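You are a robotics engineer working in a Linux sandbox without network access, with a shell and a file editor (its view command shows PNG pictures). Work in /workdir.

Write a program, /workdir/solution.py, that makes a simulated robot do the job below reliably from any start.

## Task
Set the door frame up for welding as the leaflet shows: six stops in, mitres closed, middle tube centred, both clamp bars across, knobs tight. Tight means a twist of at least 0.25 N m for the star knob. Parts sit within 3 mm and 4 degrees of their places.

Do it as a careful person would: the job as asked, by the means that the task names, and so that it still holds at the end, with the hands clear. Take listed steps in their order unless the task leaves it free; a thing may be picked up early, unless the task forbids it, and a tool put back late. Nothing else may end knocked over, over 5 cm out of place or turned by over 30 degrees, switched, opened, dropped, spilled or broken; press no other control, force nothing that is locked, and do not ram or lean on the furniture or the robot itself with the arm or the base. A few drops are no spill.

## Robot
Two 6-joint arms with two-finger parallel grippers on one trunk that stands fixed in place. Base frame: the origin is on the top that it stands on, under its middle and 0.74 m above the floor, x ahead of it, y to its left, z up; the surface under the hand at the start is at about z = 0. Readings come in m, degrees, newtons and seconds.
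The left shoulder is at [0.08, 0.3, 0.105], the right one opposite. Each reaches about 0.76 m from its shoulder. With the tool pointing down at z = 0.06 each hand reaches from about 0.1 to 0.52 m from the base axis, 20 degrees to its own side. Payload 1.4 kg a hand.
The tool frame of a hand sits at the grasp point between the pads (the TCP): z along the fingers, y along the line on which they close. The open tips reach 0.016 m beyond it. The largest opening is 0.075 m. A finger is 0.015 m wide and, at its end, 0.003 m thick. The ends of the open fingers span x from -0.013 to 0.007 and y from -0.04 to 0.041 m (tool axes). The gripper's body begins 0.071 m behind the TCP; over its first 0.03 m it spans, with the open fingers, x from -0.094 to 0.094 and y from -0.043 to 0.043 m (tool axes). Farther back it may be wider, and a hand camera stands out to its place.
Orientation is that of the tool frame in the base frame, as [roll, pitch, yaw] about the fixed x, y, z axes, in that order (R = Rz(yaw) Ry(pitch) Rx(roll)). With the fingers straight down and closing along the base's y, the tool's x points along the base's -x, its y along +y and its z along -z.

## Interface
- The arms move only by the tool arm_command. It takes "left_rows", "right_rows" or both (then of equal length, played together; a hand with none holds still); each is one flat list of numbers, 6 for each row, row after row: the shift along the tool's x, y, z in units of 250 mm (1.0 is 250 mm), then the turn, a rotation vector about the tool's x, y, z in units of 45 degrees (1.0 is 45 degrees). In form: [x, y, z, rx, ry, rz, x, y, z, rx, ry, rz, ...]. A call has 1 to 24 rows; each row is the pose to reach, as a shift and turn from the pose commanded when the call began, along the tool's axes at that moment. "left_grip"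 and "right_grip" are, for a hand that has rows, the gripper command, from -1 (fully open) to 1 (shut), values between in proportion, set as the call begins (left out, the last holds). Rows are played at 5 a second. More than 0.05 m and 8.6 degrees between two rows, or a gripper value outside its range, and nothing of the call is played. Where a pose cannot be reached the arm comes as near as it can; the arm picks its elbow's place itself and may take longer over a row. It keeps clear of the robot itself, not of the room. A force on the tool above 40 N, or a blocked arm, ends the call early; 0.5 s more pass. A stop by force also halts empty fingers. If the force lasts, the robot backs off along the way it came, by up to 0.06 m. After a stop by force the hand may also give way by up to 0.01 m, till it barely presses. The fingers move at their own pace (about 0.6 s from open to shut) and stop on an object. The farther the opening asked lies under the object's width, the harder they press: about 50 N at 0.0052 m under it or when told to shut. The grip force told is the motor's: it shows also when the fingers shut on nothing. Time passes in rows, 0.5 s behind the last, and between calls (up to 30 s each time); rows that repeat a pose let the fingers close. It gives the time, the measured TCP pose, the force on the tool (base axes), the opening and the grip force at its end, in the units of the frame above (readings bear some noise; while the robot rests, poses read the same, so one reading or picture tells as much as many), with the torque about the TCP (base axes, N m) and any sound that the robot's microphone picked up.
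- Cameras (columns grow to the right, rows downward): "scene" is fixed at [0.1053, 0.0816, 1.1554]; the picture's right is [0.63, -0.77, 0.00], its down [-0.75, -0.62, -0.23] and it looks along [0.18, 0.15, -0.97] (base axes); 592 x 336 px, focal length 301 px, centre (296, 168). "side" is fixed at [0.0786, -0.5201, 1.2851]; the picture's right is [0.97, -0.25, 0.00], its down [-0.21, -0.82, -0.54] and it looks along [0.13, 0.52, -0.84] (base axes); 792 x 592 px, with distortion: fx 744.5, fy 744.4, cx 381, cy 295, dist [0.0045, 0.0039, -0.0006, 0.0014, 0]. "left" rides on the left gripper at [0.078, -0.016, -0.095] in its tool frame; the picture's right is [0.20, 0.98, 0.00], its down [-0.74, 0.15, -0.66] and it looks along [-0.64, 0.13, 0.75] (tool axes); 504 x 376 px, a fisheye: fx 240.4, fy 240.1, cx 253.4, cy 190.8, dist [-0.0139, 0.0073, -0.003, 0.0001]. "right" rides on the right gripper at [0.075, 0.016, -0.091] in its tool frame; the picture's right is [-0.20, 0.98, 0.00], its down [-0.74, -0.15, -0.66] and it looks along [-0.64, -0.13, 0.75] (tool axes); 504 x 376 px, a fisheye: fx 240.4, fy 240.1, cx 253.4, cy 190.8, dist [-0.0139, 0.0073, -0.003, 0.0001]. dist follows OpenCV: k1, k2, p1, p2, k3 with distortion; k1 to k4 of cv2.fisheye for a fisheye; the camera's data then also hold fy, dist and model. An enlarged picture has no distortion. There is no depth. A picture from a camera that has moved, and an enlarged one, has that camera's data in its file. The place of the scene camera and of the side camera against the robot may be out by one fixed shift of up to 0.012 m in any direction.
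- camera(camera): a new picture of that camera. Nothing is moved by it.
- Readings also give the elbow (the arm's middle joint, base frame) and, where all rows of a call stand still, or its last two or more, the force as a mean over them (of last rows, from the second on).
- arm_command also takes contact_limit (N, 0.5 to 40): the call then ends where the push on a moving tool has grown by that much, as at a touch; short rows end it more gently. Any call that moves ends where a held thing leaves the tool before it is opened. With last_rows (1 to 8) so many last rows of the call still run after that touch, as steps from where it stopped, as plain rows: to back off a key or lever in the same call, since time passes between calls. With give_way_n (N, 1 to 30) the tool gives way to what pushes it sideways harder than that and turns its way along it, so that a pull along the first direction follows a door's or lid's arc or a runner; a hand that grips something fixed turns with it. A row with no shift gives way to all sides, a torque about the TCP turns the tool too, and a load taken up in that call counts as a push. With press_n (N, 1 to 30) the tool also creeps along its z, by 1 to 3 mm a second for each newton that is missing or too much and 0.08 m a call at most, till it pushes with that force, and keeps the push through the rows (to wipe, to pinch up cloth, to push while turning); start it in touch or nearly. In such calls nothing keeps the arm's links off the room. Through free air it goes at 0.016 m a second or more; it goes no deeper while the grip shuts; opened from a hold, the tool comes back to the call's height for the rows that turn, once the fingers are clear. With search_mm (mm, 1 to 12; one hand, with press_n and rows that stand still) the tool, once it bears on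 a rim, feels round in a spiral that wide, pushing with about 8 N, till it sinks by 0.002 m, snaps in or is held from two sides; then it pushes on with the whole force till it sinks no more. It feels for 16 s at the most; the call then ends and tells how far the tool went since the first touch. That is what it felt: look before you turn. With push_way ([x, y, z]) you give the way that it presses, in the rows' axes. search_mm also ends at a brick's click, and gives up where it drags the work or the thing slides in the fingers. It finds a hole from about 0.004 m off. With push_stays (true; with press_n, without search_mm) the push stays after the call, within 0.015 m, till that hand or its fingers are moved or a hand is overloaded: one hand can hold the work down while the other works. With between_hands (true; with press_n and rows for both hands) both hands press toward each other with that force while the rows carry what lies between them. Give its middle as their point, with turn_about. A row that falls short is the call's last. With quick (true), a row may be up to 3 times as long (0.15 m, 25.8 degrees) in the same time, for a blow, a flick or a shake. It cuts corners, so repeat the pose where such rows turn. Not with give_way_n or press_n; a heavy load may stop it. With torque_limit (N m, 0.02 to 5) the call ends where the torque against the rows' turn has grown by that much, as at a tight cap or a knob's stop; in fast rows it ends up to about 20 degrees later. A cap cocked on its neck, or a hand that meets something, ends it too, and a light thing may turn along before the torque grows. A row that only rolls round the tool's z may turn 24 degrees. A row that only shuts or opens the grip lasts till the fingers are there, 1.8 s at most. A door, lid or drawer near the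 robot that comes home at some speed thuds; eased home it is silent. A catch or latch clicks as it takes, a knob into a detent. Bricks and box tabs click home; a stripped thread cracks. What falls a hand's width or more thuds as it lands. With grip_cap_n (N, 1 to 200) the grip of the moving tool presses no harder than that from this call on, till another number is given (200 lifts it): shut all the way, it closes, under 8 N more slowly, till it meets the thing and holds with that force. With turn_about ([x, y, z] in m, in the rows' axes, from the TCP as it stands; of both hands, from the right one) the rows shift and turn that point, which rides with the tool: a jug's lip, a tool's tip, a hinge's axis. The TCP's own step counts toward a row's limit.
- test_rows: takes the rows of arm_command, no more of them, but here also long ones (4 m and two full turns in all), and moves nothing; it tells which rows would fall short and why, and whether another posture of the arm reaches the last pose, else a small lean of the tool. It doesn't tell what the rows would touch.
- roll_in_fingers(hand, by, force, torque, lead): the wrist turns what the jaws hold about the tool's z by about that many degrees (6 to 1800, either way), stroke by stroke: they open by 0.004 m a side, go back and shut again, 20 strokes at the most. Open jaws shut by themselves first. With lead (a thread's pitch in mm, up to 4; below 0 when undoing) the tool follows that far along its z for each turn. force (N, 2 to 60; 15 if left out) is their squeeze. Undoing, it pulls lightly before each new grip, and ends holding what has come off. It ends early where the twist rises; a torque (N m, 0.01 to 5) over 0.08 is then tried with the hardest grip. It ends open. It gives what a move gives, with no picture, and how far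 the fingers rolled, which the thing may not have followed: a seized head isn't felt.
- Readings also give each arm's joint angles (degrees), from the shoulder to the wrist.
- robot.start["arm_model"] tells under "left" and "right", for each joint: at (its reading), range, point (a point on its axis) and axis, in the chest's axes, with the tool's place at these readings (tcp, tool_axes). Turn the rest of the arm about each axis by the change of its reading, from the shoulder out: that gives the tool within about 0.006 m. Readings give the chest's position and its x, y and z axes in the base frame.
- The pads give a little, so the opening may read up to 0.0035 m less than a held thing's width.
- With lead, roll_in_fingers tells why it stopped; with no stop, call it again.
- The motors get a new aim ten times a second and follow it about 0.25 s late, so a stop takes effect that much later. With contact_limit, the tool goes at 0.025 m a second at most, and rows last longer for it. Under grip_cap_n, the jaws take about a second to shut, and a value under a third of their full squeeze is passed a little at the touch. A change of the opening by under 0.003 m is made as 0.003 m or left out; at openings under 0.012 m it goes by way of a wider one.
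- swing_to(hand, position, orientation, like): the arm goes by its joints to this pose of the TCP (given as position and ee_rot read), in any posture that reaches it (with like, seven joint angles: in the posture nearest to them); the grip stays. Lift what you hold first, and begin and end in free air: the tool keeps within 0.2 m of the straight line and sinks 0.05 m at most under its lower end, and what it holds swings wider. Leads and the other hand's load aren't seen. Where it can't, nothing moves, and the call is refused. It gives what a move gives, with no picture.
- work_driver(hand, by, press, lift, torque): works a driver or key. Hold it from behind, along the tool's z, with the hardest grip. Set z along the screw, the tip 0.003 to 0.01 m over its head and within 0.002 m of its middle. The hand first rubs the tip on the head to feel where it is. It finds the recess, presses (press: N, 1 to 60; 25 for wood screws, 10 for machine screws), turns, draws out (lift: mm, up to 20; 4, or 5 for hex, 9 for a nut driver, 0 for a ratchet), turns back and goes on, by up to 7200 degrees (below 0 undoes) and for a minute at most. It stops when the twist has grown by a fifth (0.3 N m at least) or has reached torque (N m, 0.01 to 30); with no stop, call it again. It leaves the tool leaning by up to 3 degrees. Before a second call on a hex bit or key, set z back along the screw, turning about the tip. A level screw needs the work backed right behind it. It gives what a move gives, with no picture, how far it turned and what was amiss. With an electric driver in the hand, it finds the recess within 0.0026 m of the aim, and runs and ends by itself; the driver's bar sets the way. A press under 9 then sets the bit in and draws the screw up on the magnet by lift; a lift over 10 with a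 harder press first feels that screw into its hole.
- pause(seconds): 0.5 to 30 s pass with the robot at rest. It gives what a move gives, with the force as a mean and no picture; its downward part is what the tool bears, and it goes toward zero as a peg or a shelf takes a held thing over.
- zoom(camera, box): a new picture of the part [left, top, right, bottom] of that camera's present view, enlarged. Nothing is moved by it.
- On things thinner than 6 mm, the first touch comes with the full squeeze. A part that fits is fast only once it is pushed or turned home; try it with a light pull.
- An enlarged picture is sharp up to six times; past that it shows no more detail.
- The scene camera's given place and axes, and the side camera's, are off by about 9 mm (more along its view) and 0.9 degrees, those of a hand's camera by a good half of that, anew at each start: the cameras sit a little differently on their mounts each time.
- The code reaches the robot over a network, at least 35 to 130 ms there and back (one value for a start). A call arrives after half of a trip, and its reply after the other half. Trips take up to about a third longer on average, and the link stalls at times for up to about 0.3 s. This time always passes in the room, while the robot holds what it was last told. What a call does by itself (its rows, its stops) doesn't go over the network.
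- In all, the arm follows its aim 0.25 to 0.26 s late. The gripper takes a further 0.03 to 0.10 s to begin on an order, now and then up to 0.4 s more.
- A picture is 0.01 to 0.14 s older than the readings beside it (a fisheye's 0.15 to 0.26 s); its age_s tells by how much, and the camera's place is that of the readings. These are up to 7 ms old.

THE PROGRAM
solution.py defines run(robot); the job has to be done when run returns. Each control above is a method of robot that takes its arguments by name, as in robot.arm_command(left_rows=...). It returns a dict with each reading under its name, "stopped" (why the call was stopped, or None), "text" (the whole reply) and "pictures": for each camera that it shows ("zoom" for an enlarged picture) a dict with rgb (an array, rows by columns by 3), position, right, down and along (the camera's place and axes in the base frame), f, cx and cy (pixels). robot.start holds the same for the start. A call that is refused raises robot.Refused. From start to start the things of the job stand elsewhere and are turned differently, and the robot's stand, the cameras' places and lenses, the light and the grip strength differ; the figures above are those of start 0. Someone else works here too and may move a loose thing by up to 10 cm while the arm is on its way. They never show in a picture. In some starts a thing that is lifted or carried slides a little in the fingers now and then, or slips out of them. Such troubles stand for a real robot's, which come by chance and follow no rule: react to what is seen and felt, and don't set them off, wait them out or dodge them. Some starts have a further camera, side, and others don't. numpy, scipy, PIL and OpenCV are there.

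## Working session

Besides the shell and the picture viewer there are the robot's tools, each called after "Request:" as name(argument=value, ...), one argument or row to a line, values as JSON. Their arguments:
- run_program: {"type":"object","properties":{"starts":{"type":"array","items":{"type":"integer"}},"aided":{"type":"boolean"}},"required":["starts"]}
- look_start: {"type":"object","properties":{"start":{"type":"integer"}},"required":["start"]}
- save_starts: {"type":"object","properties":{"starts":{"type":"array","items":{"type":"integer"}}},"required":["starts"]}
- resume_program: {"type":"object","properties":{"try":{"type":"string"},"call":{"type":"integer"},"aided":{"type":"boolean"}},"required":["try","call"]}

Start 0 reads:
time: 0.0
left_position: [0.3984, 0.2917, 0.1152]
left_ee_rot: [-178.8, -0.2, -179.7]
left_force: [-0.3, 0.3, -0.1]
left_ft_torque: [-0.03, 0.02, 0.01]
left_width: 0.0749
left_gripper_force: 0.1
left_joint angles: [0.7, 24.9, 0.0, 76.5, 78.8, 88.8, 1.0]
left_elbow: [0.1908, 0.298, 0.3451]
right_position: [0.3994, -0.2929, 0.1221]
right_ee_rot: [178.9, -0.5, 179.5]
right_force: [0.0, 0.8, 0.0]
right_ft_torque: [0.03, 0.01, 0.01]
right_width: 0.0749
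right_gripper_force: 0.1
right_joint angles: [0.5, 25.6, 0.0, 73.9, 81.0, 88.9, 1.0]
right_elbow: [0.1938, -0.299, 0.343]
chest position: [-0.0002, -0.0, 0.105]
chest axes: [[1.0, 0.0, 0.0], [0.0, 1.0, 0.0], [0.0, 0.0, 1.0]]
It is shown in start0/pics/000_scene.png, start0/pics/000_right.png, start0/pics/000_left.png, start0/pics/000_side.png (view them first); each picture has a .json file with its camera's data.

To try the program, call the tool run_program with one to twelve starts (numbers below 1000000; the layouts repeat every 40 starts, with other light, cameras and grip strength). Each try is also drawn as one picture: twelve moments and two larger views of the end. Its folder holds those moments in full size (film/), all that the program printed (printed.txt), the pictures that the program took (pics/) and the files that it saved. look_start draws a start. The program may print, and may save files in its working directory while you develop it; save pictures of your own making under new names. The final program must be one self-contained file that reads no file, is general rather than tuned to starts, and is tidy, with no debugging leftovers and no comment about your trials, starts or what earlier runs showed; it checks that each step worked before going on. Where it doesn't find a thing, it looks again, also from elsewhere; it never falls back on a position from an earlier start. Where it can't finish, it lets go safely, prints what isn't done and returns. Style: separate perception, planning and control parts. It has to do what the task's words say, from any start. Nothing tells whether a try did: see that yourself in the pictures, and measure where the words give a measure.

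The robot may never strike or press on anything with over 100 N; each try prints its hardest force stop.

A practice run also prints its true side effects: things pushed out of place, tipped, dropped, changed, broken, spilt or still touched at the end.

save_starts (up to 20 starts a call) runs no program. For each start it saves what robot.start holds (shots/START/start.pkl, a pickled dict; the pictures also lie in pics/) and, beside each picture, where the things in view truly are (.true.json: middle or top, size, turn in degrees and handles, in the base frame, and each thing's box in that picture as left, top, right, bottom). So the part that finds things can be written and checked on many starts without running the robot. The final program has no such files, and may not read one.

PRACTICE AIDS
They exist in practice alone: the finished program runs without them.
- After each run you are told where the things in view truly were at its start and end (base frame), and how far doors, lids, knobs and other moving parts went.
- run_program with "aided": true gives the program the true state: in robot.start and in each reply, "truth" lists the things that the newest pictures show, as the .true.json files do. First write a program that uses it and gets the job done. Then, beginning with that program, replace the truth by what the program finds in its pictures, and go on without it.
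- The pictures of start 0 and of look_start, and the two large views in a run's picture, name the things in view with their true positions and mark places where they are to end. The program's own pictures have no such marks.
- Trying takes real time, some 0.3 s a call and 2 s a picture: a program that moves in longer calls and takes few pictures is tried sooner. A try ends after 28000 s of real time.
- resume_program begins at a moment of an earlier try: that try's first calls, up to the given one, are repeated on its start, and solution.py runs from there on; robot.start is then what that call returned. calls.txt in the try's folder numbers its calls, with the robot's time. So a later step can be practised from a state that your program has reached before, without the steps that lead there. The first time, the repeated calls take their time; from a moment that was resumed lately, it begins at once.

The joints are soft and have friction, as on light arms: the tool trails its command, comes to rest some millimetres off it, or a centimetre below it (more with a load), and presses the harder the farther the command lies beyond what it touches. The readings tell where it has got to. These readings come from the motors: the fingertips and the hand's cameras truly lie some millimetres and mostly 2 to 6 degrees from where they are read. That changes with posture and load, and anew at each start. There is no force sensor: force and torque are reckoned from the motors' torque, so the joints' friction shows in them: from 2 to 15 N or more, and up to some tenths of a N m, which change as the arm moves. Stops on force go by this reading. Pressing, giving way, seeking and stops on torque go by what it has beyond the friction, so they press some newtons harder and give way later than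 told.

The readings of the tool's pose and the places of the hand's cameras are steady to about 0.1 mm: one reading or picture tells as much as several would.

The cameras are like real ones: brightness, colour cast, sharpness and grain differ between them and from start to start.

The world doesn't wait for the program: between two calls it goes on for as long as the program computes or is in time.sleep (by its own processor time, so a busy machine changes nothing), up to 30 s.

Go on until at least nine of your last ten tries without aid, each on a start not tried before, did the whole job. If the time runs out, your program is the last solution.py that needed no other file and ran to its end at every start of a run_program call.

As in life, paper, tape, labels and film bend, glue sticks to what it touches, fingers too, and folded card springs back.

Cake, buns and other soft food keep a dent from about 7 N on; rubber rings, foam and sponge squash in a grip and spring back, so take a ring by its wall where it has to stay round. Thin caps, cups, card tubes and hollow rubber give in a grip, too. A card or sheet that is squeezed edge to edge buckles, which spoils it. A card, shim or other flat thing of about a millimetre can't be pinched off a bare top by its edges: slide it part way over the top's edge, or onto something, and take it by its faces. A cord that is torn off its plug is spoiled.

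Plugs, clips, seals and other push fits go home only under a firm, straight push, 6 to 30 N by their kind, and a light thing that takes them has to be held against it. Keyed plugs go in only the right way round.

```bash
cd /workdir; ls -laR . | head -60; for f in start0/pics/*.json; do echo $f; cat $f; echo; done
```

```text
.:
total 16
drwxr-xr-x  4 agent agent 4096 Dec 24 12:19 .
drwxr-xr-x 22 root  root  4096 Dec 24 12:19 ..
drwxr-xr-x  2 agent agent 4096 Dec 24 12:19 pics
drwxr-xr-x  3 agent agent 4096 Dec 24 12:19 start0

./pics:
total 8
drwxr-xr-x 2 agent agent 4096 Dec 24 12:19 .
drwxr-xr-x 4 agent agent 4096 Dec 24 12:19 ..

./start0:
total 12
drwxr-xr-x 3 agent agent 4096 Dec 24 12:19 .
drwxr-xr-x 4 agent agent 4096 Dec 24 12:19 ..
drwxr-xr-x 2 agent agent 4096 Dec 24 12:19 pics

./start0/pics:
total 1564
drwxr-xr-x 2 agent agent   4096 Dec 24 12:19 .
drwxr-xr-x 3 agent agent   4096 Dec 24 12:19 ..
-rw-r--r-- 1 agent agent    270 Jan  1  1970 000_left.json
-rw-r--r-- 1 agent agent 296682 Jan  1  1970 000_left.png
-rw-r--r-- 1 agent agent    274 Jan  1  1970 000_right.json
-rw-r--r-- 1 agent agent 270490 Jan  1  1970 000_right.png
-rw-r--r-- 1 agent agent    197 Jan  1  1970 000_scene.json
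-rw-r--r-- 1 agent agent 362280 Jan  1  1970 000_scene.png
-rw-r--r-- 1 agent agent    277 Jan  1  1970 000_side.json
-rw-r--r-- 1 agent agent 636197 Jan  1  1970 000_side.png
start0/pics/000_left.json
{"position": [0.3212, 0.2763, 0.2105], "right": [-0.208, 0.9779, -0.021], "down": [0.739, 0.1712, 0.6517], "along": [0.6409, 0.12, -0.7582], "f": 240.4, "cx": 253.4, "cy": 190.8, "fy": 240.1, "dist": [-0.0139, 0.0073, -0.003, 0.0001], "model": "fisheye", "age_s": 0.176}
start0/pics/000_right.json
{"position": [0.3254, -0.278, 0.2144], "right": [0.2122, 0.9771, 0.0163], "down": [0.7422, -0.172, 0.6477], "along": [0.6357, -0.1253, -0.7617], "f": 240.4, "cx": 253.4, "cy": 190.8, "fy": 240.1, "dist": [-0.0139, 0.0073, -0.003, 0.0001], "model": "fisheye", "age_s": 0.199}
start0/pics/000_scene.json
{"position": [0.1053, 0.0816, 1.1554], "right": [0.6334, -0.7738, 0.0], "down": [-0.7527, -0.6161, -0.2321], "along": [0.1796, 0.147, -0.9727], "f": 301.0, "cx": 296.0, "cy": 168.0, "age_s": 0.091}
start0/pics/000_side.json
{"position": [0.0786, -0.5201, 1.2851], "right": [0.9684, -0.2492, 0.0], "down": [-0.2105, -0.8178, -0.5357], "along": [0.1335, 0.5188, -0.8444], "f": 744.5, "cx": 381.0, "cy": 295.0, "fy": 744.4, "dist": [0.0045, 0.0039, -0.0006, 0.0014, 0], "model": "radial", "age_s": 0.078}
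```

View /workdir/start0/pics/000_scene.png

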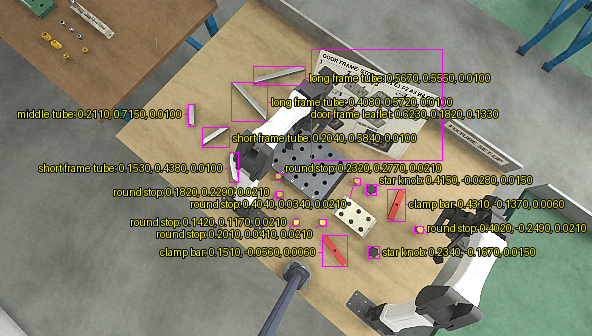

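View /workdir/start0/pics/000_side.png

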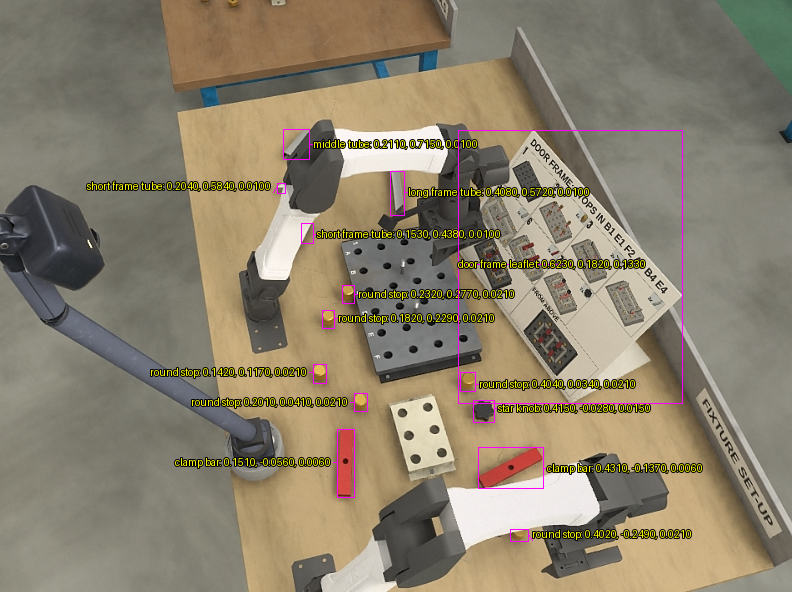

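View /workdir/start0/pics/000_left.png

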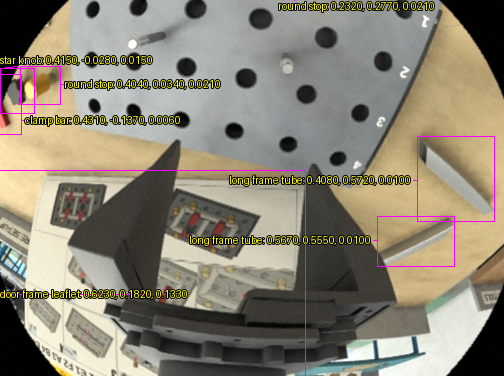

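View /workdir/start0/pics/000_right.png

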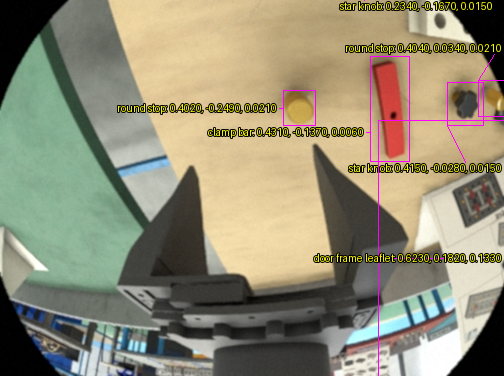

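Request:
save_starts(
  starts=[0,1,2,3,4,5,6,7,8,9,10,11,12,13,14,15,16,17,18,19],
)

```text
shots/0: start.pkl, pics/000_scene.true.json, pics/000_right.true.json, pics/000_left.true.json, pics/000_side.true.json
shots/1: start.pkl, pics/000_scene.true.json, pics/000_right.true.json, pics/000_left.true.json, pics/000_side.true.json
shots/2: start.pkl, pics/000_scene.true.json, pics/000_right.true.json, pics/000_left.true.json, pics/000_side.true.json
shots/3: start.pkl, pics/000_scene.true.json, pics/000_right.true.json, pics/000_left.true.json, pics/000_side.true.json
shots/4: start.pkl, pics/000_scene.true.json, pics/000_right.true.json, pics/000_left.true.json, pics/000_side.true.json
shots/5: start.pkl, pics/000_scene.true.json, pics/000_right.true.json, pics/000_left.true.json, pics/000_side.true.json
shots/6: start.pkl, pics/000_scene.true.json, pics/000_right.true.json, pics/000_left.true.json, pics/000_side.true.json
shots/7: start.pkl, pics/000_scene.true.json, pics/000_right.true.json, pics/000_left.true.json, pics/000_side.true.json
shots/8: start.pkl, pics/000_scene.true.json, pics/000_right.true.json, pics/000_left.true.json, pics/000_side.true.json
shots/9: start.pkl, pics/000_scene.true.json, pics/000_right.true.json, pics/000_left.true.json, pics/000_side.true.json
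shots/10: start.pkl, pics/000_scene.true.json, pics/000_right.true.json, pics/000_left.true.json, pics/000_side.true.json
shots/11: start.pkl, pics/000_scene.true.json, pics/000_right.true.json, pics/000_left.true.json, pics/000_side.true.json
shots/12: start.pkl, pics/000_scene.true.json, pics/000_right.true.json, pics/000_left.true.json, pics/000_side.true.json
shots/13: start.pkl, pics/000_scene.true.json, pics/000_right.true.json, pics/000_left.true.json, pics/000_side.true.json
shots/14: start.pkl, pics/000_scene.true.json, pics/000_right.true.json, pics/000_left.true.json, pics/000_side.true.json
shots/15: start.pkl, pics/000_scene.true.json, pics/000_right.true.json, pics/000_left.true.json, pics/000_side.true.json
shots/16: start.pkl, pics/000_scene.true.json, pics/000_right.true.json, pics/000_left.true.json, pics/000_side.true.json
shots/17: start.pkl, pics/000_scene.true.json, pics/000_right.true.json, pics/000_left.true.json, pics/000_side.true.json
shots/18: start.pkl, pics/000_scene.true.json, pics/000_right.true.json, pics/000_left.true.json, pics/000_side.true.json
shots/19: start.pkl, pics/000_scene.true.json, pics/000_right.true.json, pics/000_left.true.json, pics/000_side.true.json
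```

```bash
cd /workdir; nproc; free -g; python3 -c "import cv2, scipy, numpy, sys; print(cv2.__version__, scipy.__version__, numpy.__version__, sys.version)"; pip list 2>/dev/null | head -50
```

```text
2
               total        used        free      shared  buff/cache   available
Mem:               3           0           3           0           0           3
Swap:              0           0           0
4.12.0 1.16.1 2.3.5 3.13.15 (main, Aug  5 2026, 12:25:43) [GCC 15.3.0]
```

```bash
cd /workdir; ls -R shots/0; cat shots/0/pics/000_scene.true.json; echo; python3 -c "
import pickle
d=pickle.load(open('shots/0/start.pkl','rb'))
for k,v in d.items():
    if k=='pictures':
        for c,p in v.items(): print(c,{a:(b if a!='rgb' else b.shape) for a,b in p.items()})
    else: print(k,':',v)
"
```

```text
shots/0:
pics
start.pkl

shots/0/pics:
000_left.json
000_left.png
000_left.true.json
000_right.json
000_right.png
000_right.true.json
000_scene.json
000_scene.png
000_scene.true.json
000_side.json
000_side.png
000_side.true.json
{"time_s": 0.0, "things": [{"name": "round stop", "centre": [0.201, 0.041, 0.021], "size": [0.024, 0.024, 0.041], "yaw": 44.0, "tilt": 0, "foot_top_z": [0.0, 0.041], "box": [319, 219, 326, 226]}, {"name": "round stop", "centre": [0.232, 0.277, 0.021], "size": [0.024, 0.024, 0.041], "yaw": 131.0, "tilt": 0, "foot_top_z": [0.0, 0.041], "box": [275, 173, 281, 180]}, {"name": "round stop", "centre": [0.182, 0.229, 0.021], "size": [0.024, 0.024, 0.041], "yaw": 52.0, "tilt": 0, "foot_top_z": [0.0, 0.041], "box": [276, 191, 283, 198]}, {"name": "round stop", "centre": [0.404, 0.034, 0.021], "size": [0.024, 0.024, 0.041], "yaw": -169.0, "tilt": 0, "foot_top_z": [0.0, 0.041], "box": [353, 178, 360, 185]}, {"name": "round stop", "centre": [0.142, 0.117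, 0.021], "size": [0.024, 0.024, 0.041], "yaw": 77.0, "tilt": 0, "foot_top_z": [0.0, 0.041], "box": [293, 219, 299, 226]}, {"name": "round stop", "centre": [0.402, -0.249, 0.021], "size": [0.024, 0.024, 0.041], "yaw": -46.0, "tilt": 0, "foot_top_z": [0.0, 0.041], "box": [414, 226, 423, 233]}, {"name": "long frame tube", "centre": [0.567, 0.555, 0.01], "size": [0.224, 0.02, 0.02], "yaw": -35.0, "tilt": 0, "foot_top_z": [0.0, 0.02], "box": [253, 66, 305, 85]}, {"name": "long frame tube", "centre": [0.408, 0.572, 0.01], "size": [0.224, 0.02, 0.02], "yaw": -100.0, "tilt": 0, "foot_top_z": [0.0, 0.02], "box": [231, 82, 267, 121]}, {"name": "short frame tube", "centre": [0.153, 0.438, 0.01], "size": [0.124, 0.02, 0.02], "yaw": 52.0, "tilt": 0, "foot_top_z": [0.0, 0.02], "box": [229, 152, 238, 182]}, {"name": "short frame tube", "centre": [0.204, 0.584, 0.01], "size": [0.124, 0.02, 0.02], "yaw": -15.0, "tilt": 0, "foot_top_z": [0.0, 0.02], "box": [202, 127, 229, 147]}, {"name": "middle tube", "centre": [0.211, 0.715, 0.01], "size": [0.084, 0.02, 0.02], "yaw": -134.0, "tilt": 0, "foot_top_z": [0.0, 0.02], "box": [188, 104, 195, 126]}, {"name": "clamp bar", "centre": [0.151, -0.056, 0.006], "size": [0.024, 0.12, 0.012], "yaw": 165.0, "tilt": 0, "foot_top_z": [0.0, 0.012], "box": [322, 235, 347, 266]}, {"name": "clamp bar", "centre": [0.431, -0.137, 0.006], "size": [0.024, 0.12, 0.012], "yaw": 103.0, "tilt": 0, "foot_top_z": [0.0, 0.012], "box": [387, 189, 405, 221]}, {"name": "star knob", "centre": [0.234, -0.167, 0.015], "size": [0.04, 0.036, 0.029], "yaw": 164.0, "tilt": 0, "foot_top_z": [0.0, 0.029], "box": [368, 246, 379, 258]}, {"name": "star knob", "centre": [0.415, -0.028, 0.015], "size": [0.04, 0.036, 0.029], "yaw": 92.0, "tilt": 0, "foot_top_z": [0.0, 0.029], "box": [366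, 184, 376, 195]}, {"name": "door frame leaflet", "centre": [0.623, 0.182, 0.133], "size": [0.42, 0.193, 0.265], "yaw": -76.0, "tilt": 0, "foot_top_z": [0.0, 0.265], "box": [311, 49, 442, 160]}]}
stopped : None
text : time: 0.0
left_position: [0.3984, 0.2917, 0.1152]
left_ee_rot: [-178.8, -0.2, -179.7]
left_force: [-0.3, 0.3, -0.1]
left_ft_torque: [-0.03, 0.02, 0.01]
left_width: 0.0749
left_gripper_force: 0.1
left_joint angles: [0.7, 24.9, 0.0, 76.5, 78.8, 88.8, 1.0]
left_elbow: [0.1908, 0.298, 0.3451]
right_position: [0.3994, -0.2929, 0.1221]
right_ee_rot: [178.9, -0.5, 179.5]
right_force: [0.0, 0.8, 0.0]
right_ft_torque: [0.03, 0.01, 0.01]
right_width: 0.0749
right_gripper_force: 0.1
right_joint angles: [0.5, 25.6, 0.0, 73.9, 81.0, 88.9, 1.0]
right_elbow: [0.1938, -0.299, 0.343]
chest position: [-0.0002, -0.0, 0.105]
chest axes: [[1.0, 0.0, 0.0], [0.0, 1.0, 0.0], [0.0, 0.0, 1.0]]
time : 0.0
left_position : [0.3984, 0.2917, 0.1152]
left_ee_rot : [-178.8, -0.2, -179.7]
left_force : [-0.3, 0.3, -0.1]
left_ft_torque : [-0.03, 0.02, 0.01]
left_width : 0.0749
left_gripper_force : 0.1
left_joint angles : [0.7, 24.9, 0.0, 76.5, 78.8, 88.8, 1.0]
left_elbow : [0.1908, 0.298, 0.3451]
right_position : [0.3994, -0.2929, 0.1221]
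right_ee_rot : [178.9, -0.5, 179.5]
right_force : [0.0, 0.8, 0.0]
right_ft_torque : [0.03, 0.01, 0.01]
right_width : 0.0749
right_gripper_force : 0.1
right_joint angles : [0.5, 25.6, 0.0, 73.9, 81.0, 88.9, 1.0]
right_elbow : [0.1938, -0.299, 0.343]
chest position : [-0.0002, -0.0, 0.105]
chest axes : [[1.0, 0.0, 0.0], [0.0, 1.0, 0.0], [0.0, 0.0, 1.0]]
scene {'position': array([0.1053, 0.0816, 1.1554]), 'right': array([ 0.6334, -0.7738,  0.    ]), 'down': array([-0.7527, -0.6161, -0.2321]), 'along': array([ 0.1796,  0.147 , -0.9727]), 'f': 301.0, 'cx': 296.0, 'cy': 168.0, 'age_s': 0.091, 'rgb': (336, 592, 3)}
right {'position': array([ 0.3254, -0.278 ,  0.2144]), 'right': array([0.2122, 0.9771, 0.0163]), 'down': array([ 0.7422, -0.172 ,  0.6477]), 'along': array([ 0.6357, -0.1253, -0.7617]), 'f': 240.4, 'cx': 253.4, 'cy': 190.8, 'fy': 240.1, 'dist': array([-0.0139,  0.0073, -0.003 ,  0.0001]), 'model': 'fisheye', 'age_s': 0.199, 'rgb': (376, 504, 3)}
left {'position': array([0.3212, 0.2763, 0.2105]), 'right': array([-0.208 ,  0.9779, -0.021 ]), 'down': array([0.739 , 0.1712, 0.6517]), 'along': array([ 0.6409,  0.12  , -0.7582]), 'f': 240.4, 'cx': 253.4, 'cy': 190.8, 'fy': 240.1, 'dist': array([-0.0139,  0.0073, -0.003 ,  0.0001]), 'model': 'fisheye', 'age_s': 0.176, 'rgb': (376, 504, 3)}
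side {'position': array([ 0.0786, -0.5201,  1.2851]), 'right': array([ 0.9684, -0.2492,  0.    ]), 'down': array([-0.2105, -0.8178, -0.5357]), 'along': array([ 0.1335,  0.5188, -0.8444]), 'f': 744.5, 'cx': 381.0, 'cy': 295.0, 'fy': 744.4, 'dist': array([ 0.0045,  0.0039, -0.0006,  0.0014,  0.    ]), 'model': 'radial', 'age_s': 0.078, 'rgb': (592, 792, 3)}
arm_model : {'left': {'at': [0.68, 24.85, 0.0, 76.49, 78.79, 88.81, 0.97], 'range': [[-148.0, 173.0], [-88.0, 118.0], [0.0, 0.0], [2.0, 175.0], [-88.0, 88.0], [2.0, 178.0], [-118.0, 118.0]], 'point': [[0.06, 0.3, -0.0409], [0.08, 0.2997, 0.0], [0.08, 0.2997, 0.0], [0.1909, 0.2984, 0.2396], [0.4429, 0.2954, 0.2502], [0.4823, 0.295, 0.1761], [0.4427, 0.2947, 0.1409]], 'axis': [[0.0, 0.0, -1.0], [0.0119, 0.9999, 0.0], [0.0, 0.0, 0.0], [0.0119, 0.9999, 0.0], [0.0119, 0.9999, 0.0], [0.9999, -0.0119, -0.0024], [0.0026, 0.0208, 0.9998]], 'slides': [False, False, False, False, False, False, False], 'tcp': [0.3983, 0.2918, 0.0101], 'tool_axes': [[-1.0, -0.0051, 0.0028], [-0.0052, 0.9998, -0.0208], [-0.0026, -0.0208, -0.9998]]}, 'right': {'at': [0.51, 25.59, 0.0, 73.9, 81.0, 88.89, 1.05], 'range': [[-148.0, 173.0], [-88.0, 118.0], [0.0, 0.0], [2.0, 175.0], [-88.0, 88.0], [2.0, 178.0], [-118.0, 118.0]], 'point': [[0.06, -0.3, -0.0409], [0.08, -0.2998, 0.0], [0.08, -0.2998, 0.0], [0.194, -0.2988, 0.2381], [0.4456, -0.2965, 0.2569], [0.4844, -0.2962, 0.1826], [0.4446, -0.2959, 0.1476]], 'axis': [[0.0, 0.0, 1.0], [-0.009, 1.0, 0.0], [0.0, 0.0, 0.0], [-0.009, 1.0, 0.0], [-0.009, 1.0, 0.0], [-0.9999, -0.009, 0.0085], [-0.0087, 0.0192, -0.9998]], 'slides': [False, False, False, False, False, False, False], 'tcp': [0.3995, -0.2929, 0.0171], 'tool_axes': [[-0.9999, 0.0093, 0.0089], [0.0095, 0.9998, 0.0191], [-0.0087, 0.0192, -0.9998]]}}
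```

Request:
save_starts(
  starts=[20,21,22,23,24,25,26,27,28,29,30,31,32,33,34,35,36,37,38,39],
)

```text
shots/20: start.pkl, pics/000_scene.true.json, pics/000_right.true.json, pics/000_left.true.json, pics/000_side.true.json
shots/21: start.pkl, pics/000_scene.true.json, pics/000_right.true.json, pics/000_left.true.json, pics/000_side.true.json
shots/22: start.pkl, pics/000_scene.true.json, pics/000_right.true.json, pics/000_left.true.json, pics/000_side.true.json
shots/23: start.pkl, pics/000_scene.true.json, pics/000_right.true.json, pics/000_left.true.json, pics/000_side.true.json
shots/24: start.pkl, pics/000_scene.true.json, pics/000_right.true.json, pics/000_left.true.json, pics/000_side.true.json
shots/25: start.pkl, pics/000_scene.true.json, pics/000_right.true.json, pics/000_left.true.json, pics/000_side.true.json
shots/26: start.pkl, pics/000_scene.true.json, pics/000_right.true.json, pics/000_left.true.json, pics/000_side.true.json
shots/27: start.pkl, pics/000_scene.true.json, pics/000_right.true.json, pics/000_left.true.json, pics/000_side.true.json
shots/28: start.pkl, pics/000_scene.true.json, pics/000_right.true.json, pics/000_left.true.json, pics/000_side.true.json
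shots/29: start.pkl, pics/000_scene.true.json, pics/000_right.true.json, pics/000_left.true.json, pics/000_side.true.json
shots/30: start.pkl, pics/000_scene.true.json, pics/000_right.true.json, pics/000_left.true.json, pics/000_side.true.json
shots/31: start.pkl, pics/000_scene.true.json, pics/000_right.true.json, pics/000_left.true.json, pics/000_side.true.json
shots/32: start.pkl, pics/000_scene.true.json, pics/000_right.true.json, pics/000_left.true.json, pics/000_side.true.json
shots/33: start.pkl, pics/000_scene.true.json, pics/000_right.true.json, pics/000_left.true.json, pics/000_side.true.json
shots/34: start.pkl, pics/000_scene.true.json, pics/000_right.true.json, pics/000_left.true.json, pics/000_side.true.json
shots/35: start.pkl, pics/000_scene.true.json, pics/000_right.true.json, pics/000_left.true.json, pics/000_side.true.json
shots/36: start.pkl, pics/000_scene.true.json, pics/000_right.true.json, pics/000_left.true.json, pics/000_side.true.json
shots/37: start.pkl, pics/000_scene.true.json, pics/000_right.true.json, pics/000_left.true.json, pics/000_side.true.json
shots/38: start.pkl, pics/000_scene.true.json, pics/000_right.true.json, pics/000_left.true.json, pics/000_side.true.json
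shots/39: start.pkl, pics/000_scene.true.json, pics/000_right.true.json, pics/000_left.true.json, pics/000_side.true.json
```

```bash
cd /workdir; mkdir -p tmp; cat > tmp/mont.py <<'E'
import pickle,cv2,numpy as np,sys
def mont(cam,rng,cols,out,scale=1):
    ims=[]
    for s in rng:
        d=pickle.load(open(f'shots/{s}/start.pkl','rb'))
        if cam not in d['pictures']: continue
        im=d['pictures'][cam]['rgb'][:,:,::-1].copy()
        if ims: 
            if im.shape!=ims[0].shape: print(s,im.shape); im=cv2.resize(im,ims[0].shape[1::-1])
        cv2.putText(im,str(s),(5,25),0,0.9,(0,0,255),2)
        ims.append(im)
    while len(ims)%cols: ims.append(ims[0]*0)
    M=np.vstack([np.hstack(ims[i:i+cols]) for i in range(0,len(ims),cols)])
    cv2.imwrite(out,cv2.resize(M,None,fx=scale,fy=scale,interpolation=cv2.INTER_AREA))
mont('scene',range(0,12),3,'tmp/m0.png')
mont('scene',range(12,24),3,'tmp/m1.png')
for s in range(40):
    d=pickle.load(open(f'shots/{s}/start.pkl','rb'))
    print(s,[(c,p['rgb'].shape[:2],p['f']) for c,p in d['pictures'].items()],d['pictures']['scene']['position'],d['chest position'],d['left_position'],d['right_position'])
E
python3 tmp/mont.py
```

```text
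0 [('scene', (336, 592), 301.0), ('right', (376, 504), 240.4), ('left', (376, 504), 240.4), ('side', (592, 792), 744.5)] [0.1053 0.0816 1.1554] [-0.0002, -0.0, 0.105] [0.3984, 0.2917, 0.1152] [0.3994, -0.2929, 0.1221]
1 [('scene', (336, 592), 358.0), ('right', (376, 504), 240.4), ('left', (376, 504), 240.4), ('side', (592, 792), 809.0)] [0.1005 0.2838 1.139 ] [-0.0, 0.0001, 0.1051] [0.3999, 0.2932, 0.1152] [0.3996, -0.2935, 0.1224]
2 [('scene', (336, 592), 391.0), ('right', (376, 504), 240.4), ('left', (376, 504), 240.4), ('side', (592, 792), 589.6)] [-0.0835  0.3574  1.4598] [0.0, 0.0001, 0.1051] [0.3999, 0.2916, 0.116] [0.4005, -0.292, 0.1233]
3 [('scene', (336, 592), 243.8), ('right', (376, 504), 240.4), ('left', (376, 504), 240.4), ('side', (592, 792), 736.9)] [ 0.3553 -0.0795  1.1649] [0.0, 0.0002, 0.1049] [0.3984, 0.2933, 0.1186] [0.1863, -0.5249, 0.1238]
4 [('scene', (336, 592), 461.6), ('right', (376, 504), 240.4), ('left', (376, 504), 240.4), ('side', (592, 792), 809.0)] [-0.2175  0.163   1.4391] [-0.0001, 0.0, 0.105] [0.3994, 0.2915, 0.1158] [0.3991, -0.2928, 0.123]
5 [('scene', (336, 592), 288.8), ('right', (376, 504), 240.4), ('left', (376, 504), 240.4), ('side', (592, 792), 667.5)] [ 0.0062 -0.0432  1.1138] [-0.0, 0.0001, 0.1052] [0.1884, 0.6311, 0.1078] [0.4001, -0.2934, 0.1228]
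6 [('scene', (336, 592), 437.1), ('right', (376, 504), 240.4), ('left', (376, 504), 240.4), ('side', (592, 792), 809.0)] [ 0.0181 -0.0836  1.1737] [0.0, 0.0, 0.105] [0.3997, 0.2918, 0.1153] [0.1875, -0.6284, 0.1169]
7 [('scene', (336, 592), 337.9), ('right', (376, 504), 240.4), ('left', (376, 504), 240.4), ('side', (592, 792), 809.0)] [-0.073  -0.0759  1.1318] [0.0001, -0.0001, 0.1049] [0.2156, 0.6171, 0.1096] [0.3998, -0.2939, 0.1224]
8 [('scene', (336, 592), 461.6), ('right', (376, 504), 240.4), ('left', (376, 504), 240.4), ('side', (592, 792), 777.1)] [-0.1527 -0.4835  1.4235] [-0.0, -0.0, 0.1051] [0.3987, 0.2924, 0.1165] [0.4002, -0.293, 0.1227]
9 [('scene', (336, 592), 290.4), ('right', (376, 504), 240.4), ('left', (376, 504), 240.4), ('side', (592, 792), 809.0)] [ 0.0859 -0.453   1.0972] [-0.0001, -0.0001, 0.1049] [0.3986, 0.2921, 0.1168] [0.1844, -0.5259, 0.1223]
10 [('scene', (336, 592), 372.9), ('right', (376, 504), 240.4), ('left', (376, 504), 240.4), ('side', (592, 792), 809.0)] [-0.0528  0.3497  1.1214] [-0.0, 0.0001, 0.105] [0.4002, 0.2925, 0.1191] [0.3991, -0.2928, 0.1254]
11 [('scene', (336, 592), 353.3), ('right', (376, 504), 240.4), ('left', (376, 504), 240.4), ('side', (592, 792), 666.0)] [0.0567 0.266  1.2021] [0.0, -0.0001, 0.1051] [0.4, 0.2916, 0.1157] [0.3992, -0.2926, 0.1223]
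12 [('scene', (336, 592), 309.2), ('right', (376, 504), 240.4), ('left', (376, 504), 240.4), ('side', (592, 792), 809.0)] [-0.0667 -0.179   1.0948] [0.0, -0.0, 0.105] [0.3984, 0.2925, 0.1157] [0.3992, -0.2921, 0.1224]
13 [('scene', (336, 592), 461.6), ('right', (376, 504), 240.4), ('left', (376, 504), 240.4), ('side', (592, 792), 809.0)] [-0.1935  0.2984  1.48  ] [0.0001, 0.0, 0.1048] [0.3995, 0.2931, 0.1159] [0.3994, -0.2927, 0.1233]
14 [('scene', (336, 592), 363.5), ('right', (376, 504), 240.4), ('left', (376, 504), 240.4), ('side', (592, 792), 809.0)] [ 0.0415 -0.1554  1.1639] [-0.0, -0.0001, 0.1051] [0.4002, 0.2914, 0.1164] [0.3995, -0.2918, 0.1222]
15 [('scene', (336, 592), 325.4), ('right', (376, 504), 240.4), ('left', (376, 504), 240.4), ('side', (592, 792), 809.0)] [0.1158 0.2022 1.0878] [-0.0001, -0.0001, 0.105] [0.4004, 0.2923, 0.1154] [0.3997, -0.2928, 0.1222]
16 [('scene', (336, 592), 359.1), ('right', (376, 504), 240.4), ('left', (376, 504), 240.4), ('side', (592, 792), 809.0)] [0.0631 0.1642 1.1163] [0.0, -0.0002, 0.1048] [0.3988, 0.2917, 0.1156] [0.4005, -0.2921, 0.1224]
17 [('scene', (336, 592), 461.6), ('right', (376, 504), 240.4), ('left', (376, 504), 240.4), ('side', (592, 792), 809.0)] [-0.2089  0.2039  1.4626] [-0.0001, 0.0, 0.1051] [0.3987, 0.2927, 0.1151] [0.4002, -0.2924, 0.1224]
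18 [('scene', (336, 592), 461.6), ('right', (376, 504), 240.4), ('left', (376, 504), 240.4), ('side', (592, 792), 809.0)] [0.7508 0.1163 1.4271] [0.0001, -0.0001, 0.1049] [0.3988, 0.2923, 0.1184] [0.3987, -0.2942, 0.1236]
19 [('scene', (336, 592), 461.6), ('right', (376, 504), 240.4), ('left', (376, 504), 240.4), ('side', (592, 792), 809.0)] [0.0845 0.3606 1.4071] [-0.0001, -0.0001, 0.105] [0.4005, 0.2917, 0.1146] [0.4001, -0.2931, 0.1225]
20 [('scene', (336, 592), 373.8), ('right', (376, 504), 240.4), ('left', (376, 504), 240.4), ('side', (592, 792), 809.0)] [0.0099 0.2781 1.0972] [0.0, 0.0001, 0.1049] [0.3982, 0.2925, 0.1158] [0.4004, -0.2921, 0.1233]
21 [('scene', (336, 592), 444.5), ('right', (376, 504), 240.4), ('left', (376, 504), 240.4), ('side', (592, 792), 784.9)] [-0.1329  0.2458  1.507 ] [0.0001, 0.0002, 0.1048] [0.3992, 0.2922, 0.1159] [0.401, -0.2933, 0.1225]
22 [('scene', (336, 592), 343.9), ('right', (376, 504), 240.4), ('left', (376, 504), 240.4), ('side', (592, 792), 679.0)] [0.0243 0.0931 1.1519] [0.0, 0.0001, 0.105] [0.1869, 0.6282, 0.1089] [0.3981, -0.2934, 0.1227]
23 [('scene', (336, 592), 335.7), ('right', (376, 504), 240.4), ('left', (376, 504), 240.4), ('side', (592, 792), 809.0)] [0.4366 0.1239 1.5348] [0.0, -0.0, 0.1052] [0.4001, 0.2925, 0.1153] [0.399, -0.293, 0.1226]
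24 [('scene', (336, 592), 461.6), ('right', (376, 504), 240.4), ('left', (376, 504), 240.4), ('side', (592, 792), 809.0)] [-0.0849  0.2998  1.4423] [0.0001, -0.0002, 0.105] [0.4004, 0.2919, 0.1162] [0.4005, -0.294, 0.1239]
25 [('scene', (336, 592), 335.7), ('right', (376, 504), 240.4), ('left', (376, 504), 240.4), ('side', (592, 792), 642.9)] [0.0918 0.0023 1.1175] [-0.0, 0.0002, 0.1051] [0.3995, 0.293, 0.115] [0.2016, -0.5164, 0.122]
26 [('scene', (336, 592), 371.3), ('right', (376, 504), 240.4), ('left', (376, 504), 240.4), ('side', (592, 792), 809.0)] [-0.1202  0.3358  1.1292] [0.0002, 0.0002, 0.1051] [0.3991, 0.2931, 0.1162] [0.3983, -0.2933, 0.1234]
27 [('scene', (336, 592), 299.6), ('right', (376, 504), 240.4), ('left', (376, 504), 240.4), ('side', (592, 792), 749.2)] [0.403  0.1683 1.2343] [-0.0001, -0.0002, 0.1052] [0.4006, 0.2926, 0.1146] [0.3992, -0.2929, 0.1222]
28 [('scene', (336, 592), 353.9), ('right', (376, 504), 240.4), ('left', (376, 504), 240.4), ('side', (592, 792), 809.0)] [ 0.0497 -0.2345  1.2534] [0.0, 0.0002, 0.1052] [0.3994, 0.2928, 0.1104] [0.1861, -0.6257, 0.1175]
29 [('scene', (336, 592), 370.7), ('right', (376, 504), 240.4), ('left', (376, 504), 240.4), ('side', (592, 792), 776.7)] [-0.0086  0.1382  1.2001] [0.0, 0.0, 0.1048] [0.3999, 0.2932, 0.1157] [0.4006, -0.293, 0.1224]
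30 [('scene', (336, 592), 302.1), ('right', (376, 504), 240.4), ('left', (376, 504), 240.4), ('side', (592, 792), 626.1)] [ 0.0157 -0.0757  1.1727] [-0.0, 0.0001, 0.1047] [0.188, 0.6314, 0.1092] [0.3983, -0.2931, 0.1235]
31 [('scene', (336, 592), 315.0), ('right', (376, 504), 240.4), ('left', (376, 504), 240.4), ('side', (592, 792), 809.0)] [-0.0412  0.0666  1.1536] [0.0001, 0.0, 0.105] [0.399, 0.2923, 0.1147] [0.3992, -0.2927, 0.1221]
32 [('scene', (336, 592), 431.6), ('right', (376, 504), 240.4), ('left', (376, 504), 240.4), ('side', (592, 792), 809.0)] [-0.0895  0.0923  1.0758] [-0.0001, -0.0, 0.1052] [0.3986, 0.2912, 0.1149] [0.3981, -0.2925, 0.1224]
33 [('scene', (336, 592), 365.7), ('right', (376, 504), 240.4), ('left', (376, 504), 240.4), ('side', (592, 792), 768.0)] [0.1047 0.2503 1.1381] [0.0001, 0.0002, 0.105] [0.3993, 0.2927, 0.1154] [0.4001, -0.2925, 0.123]
34 [('scene', (336, 592), 428.7), ('right', (376, 504), 240.4), ('left', (376, 504), 240.4), ('side', (592, 792), 809.0)] [ 0.0061 -0.343   1.1504] [-0.0001, -0.0, 0.1051] [0.3996, 0.2921, 0.1151] [0.3986, -0.2918, 0.1222]
35 [('scene', (336, 592), 461.6), ('right', (376, 504), 240.4), ('left', (376, 504), 240.4), ('side', (592, 792), 809.0)] [-0.2115  0.1503  1.4703] [-0.0, 0.0001, 0.1049] [0.3985, 0.2926, 0.1105] [0.3988, -0.2928, 0.1231]
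36 [('scene', (336, 592), 367.3), ('right', (376, 504), 240.4), ('left', (376, 504), 240.4), ('side', (592, 792), 809.0)] [0.0349 0.1639 1.1693] [0.0002, 0.0, 0.1049] [0.3998, 0.2925, 0.116] [0.188, -0.631, 0.1164]
37 [('scene', (336, 592), 422.5), ('right', (376, 504), 240.4), ('left', (376, 504), 240.4), ('side', (592, 792), 642.9)] [-0.1074  0.4159  1.1056] [-0.0001, -0.0002, 0.105] [0.3995, 0.2922, 0.1144] [0.3987, -0.2928, 0.1218]
38 [('scene', (336, 592), 391.5), ('right', (376, 504), 240.4), ('left', (376, 504), 240.4), ('side', (592, 792), 809.0)] [0.3341 0.3864 1.4837] [0.0, -0.0002, 0.105] [0.3993, 0.2919, 0.1167] [0.3978, -0.292, 0.1231]
39 [('scene', (336, 592), 461.6), ('right', (376, 504), 240.4), ('left', (376, 504), 240.4), ('side', (592, 792), 732.2)] [-0.0578  0.3646  1.4831] [-0.0002, -0.0001, 0.1051] [0.1986, 0.5177, 0.1141] [0.3996, -0.2926, 0.1229]
```

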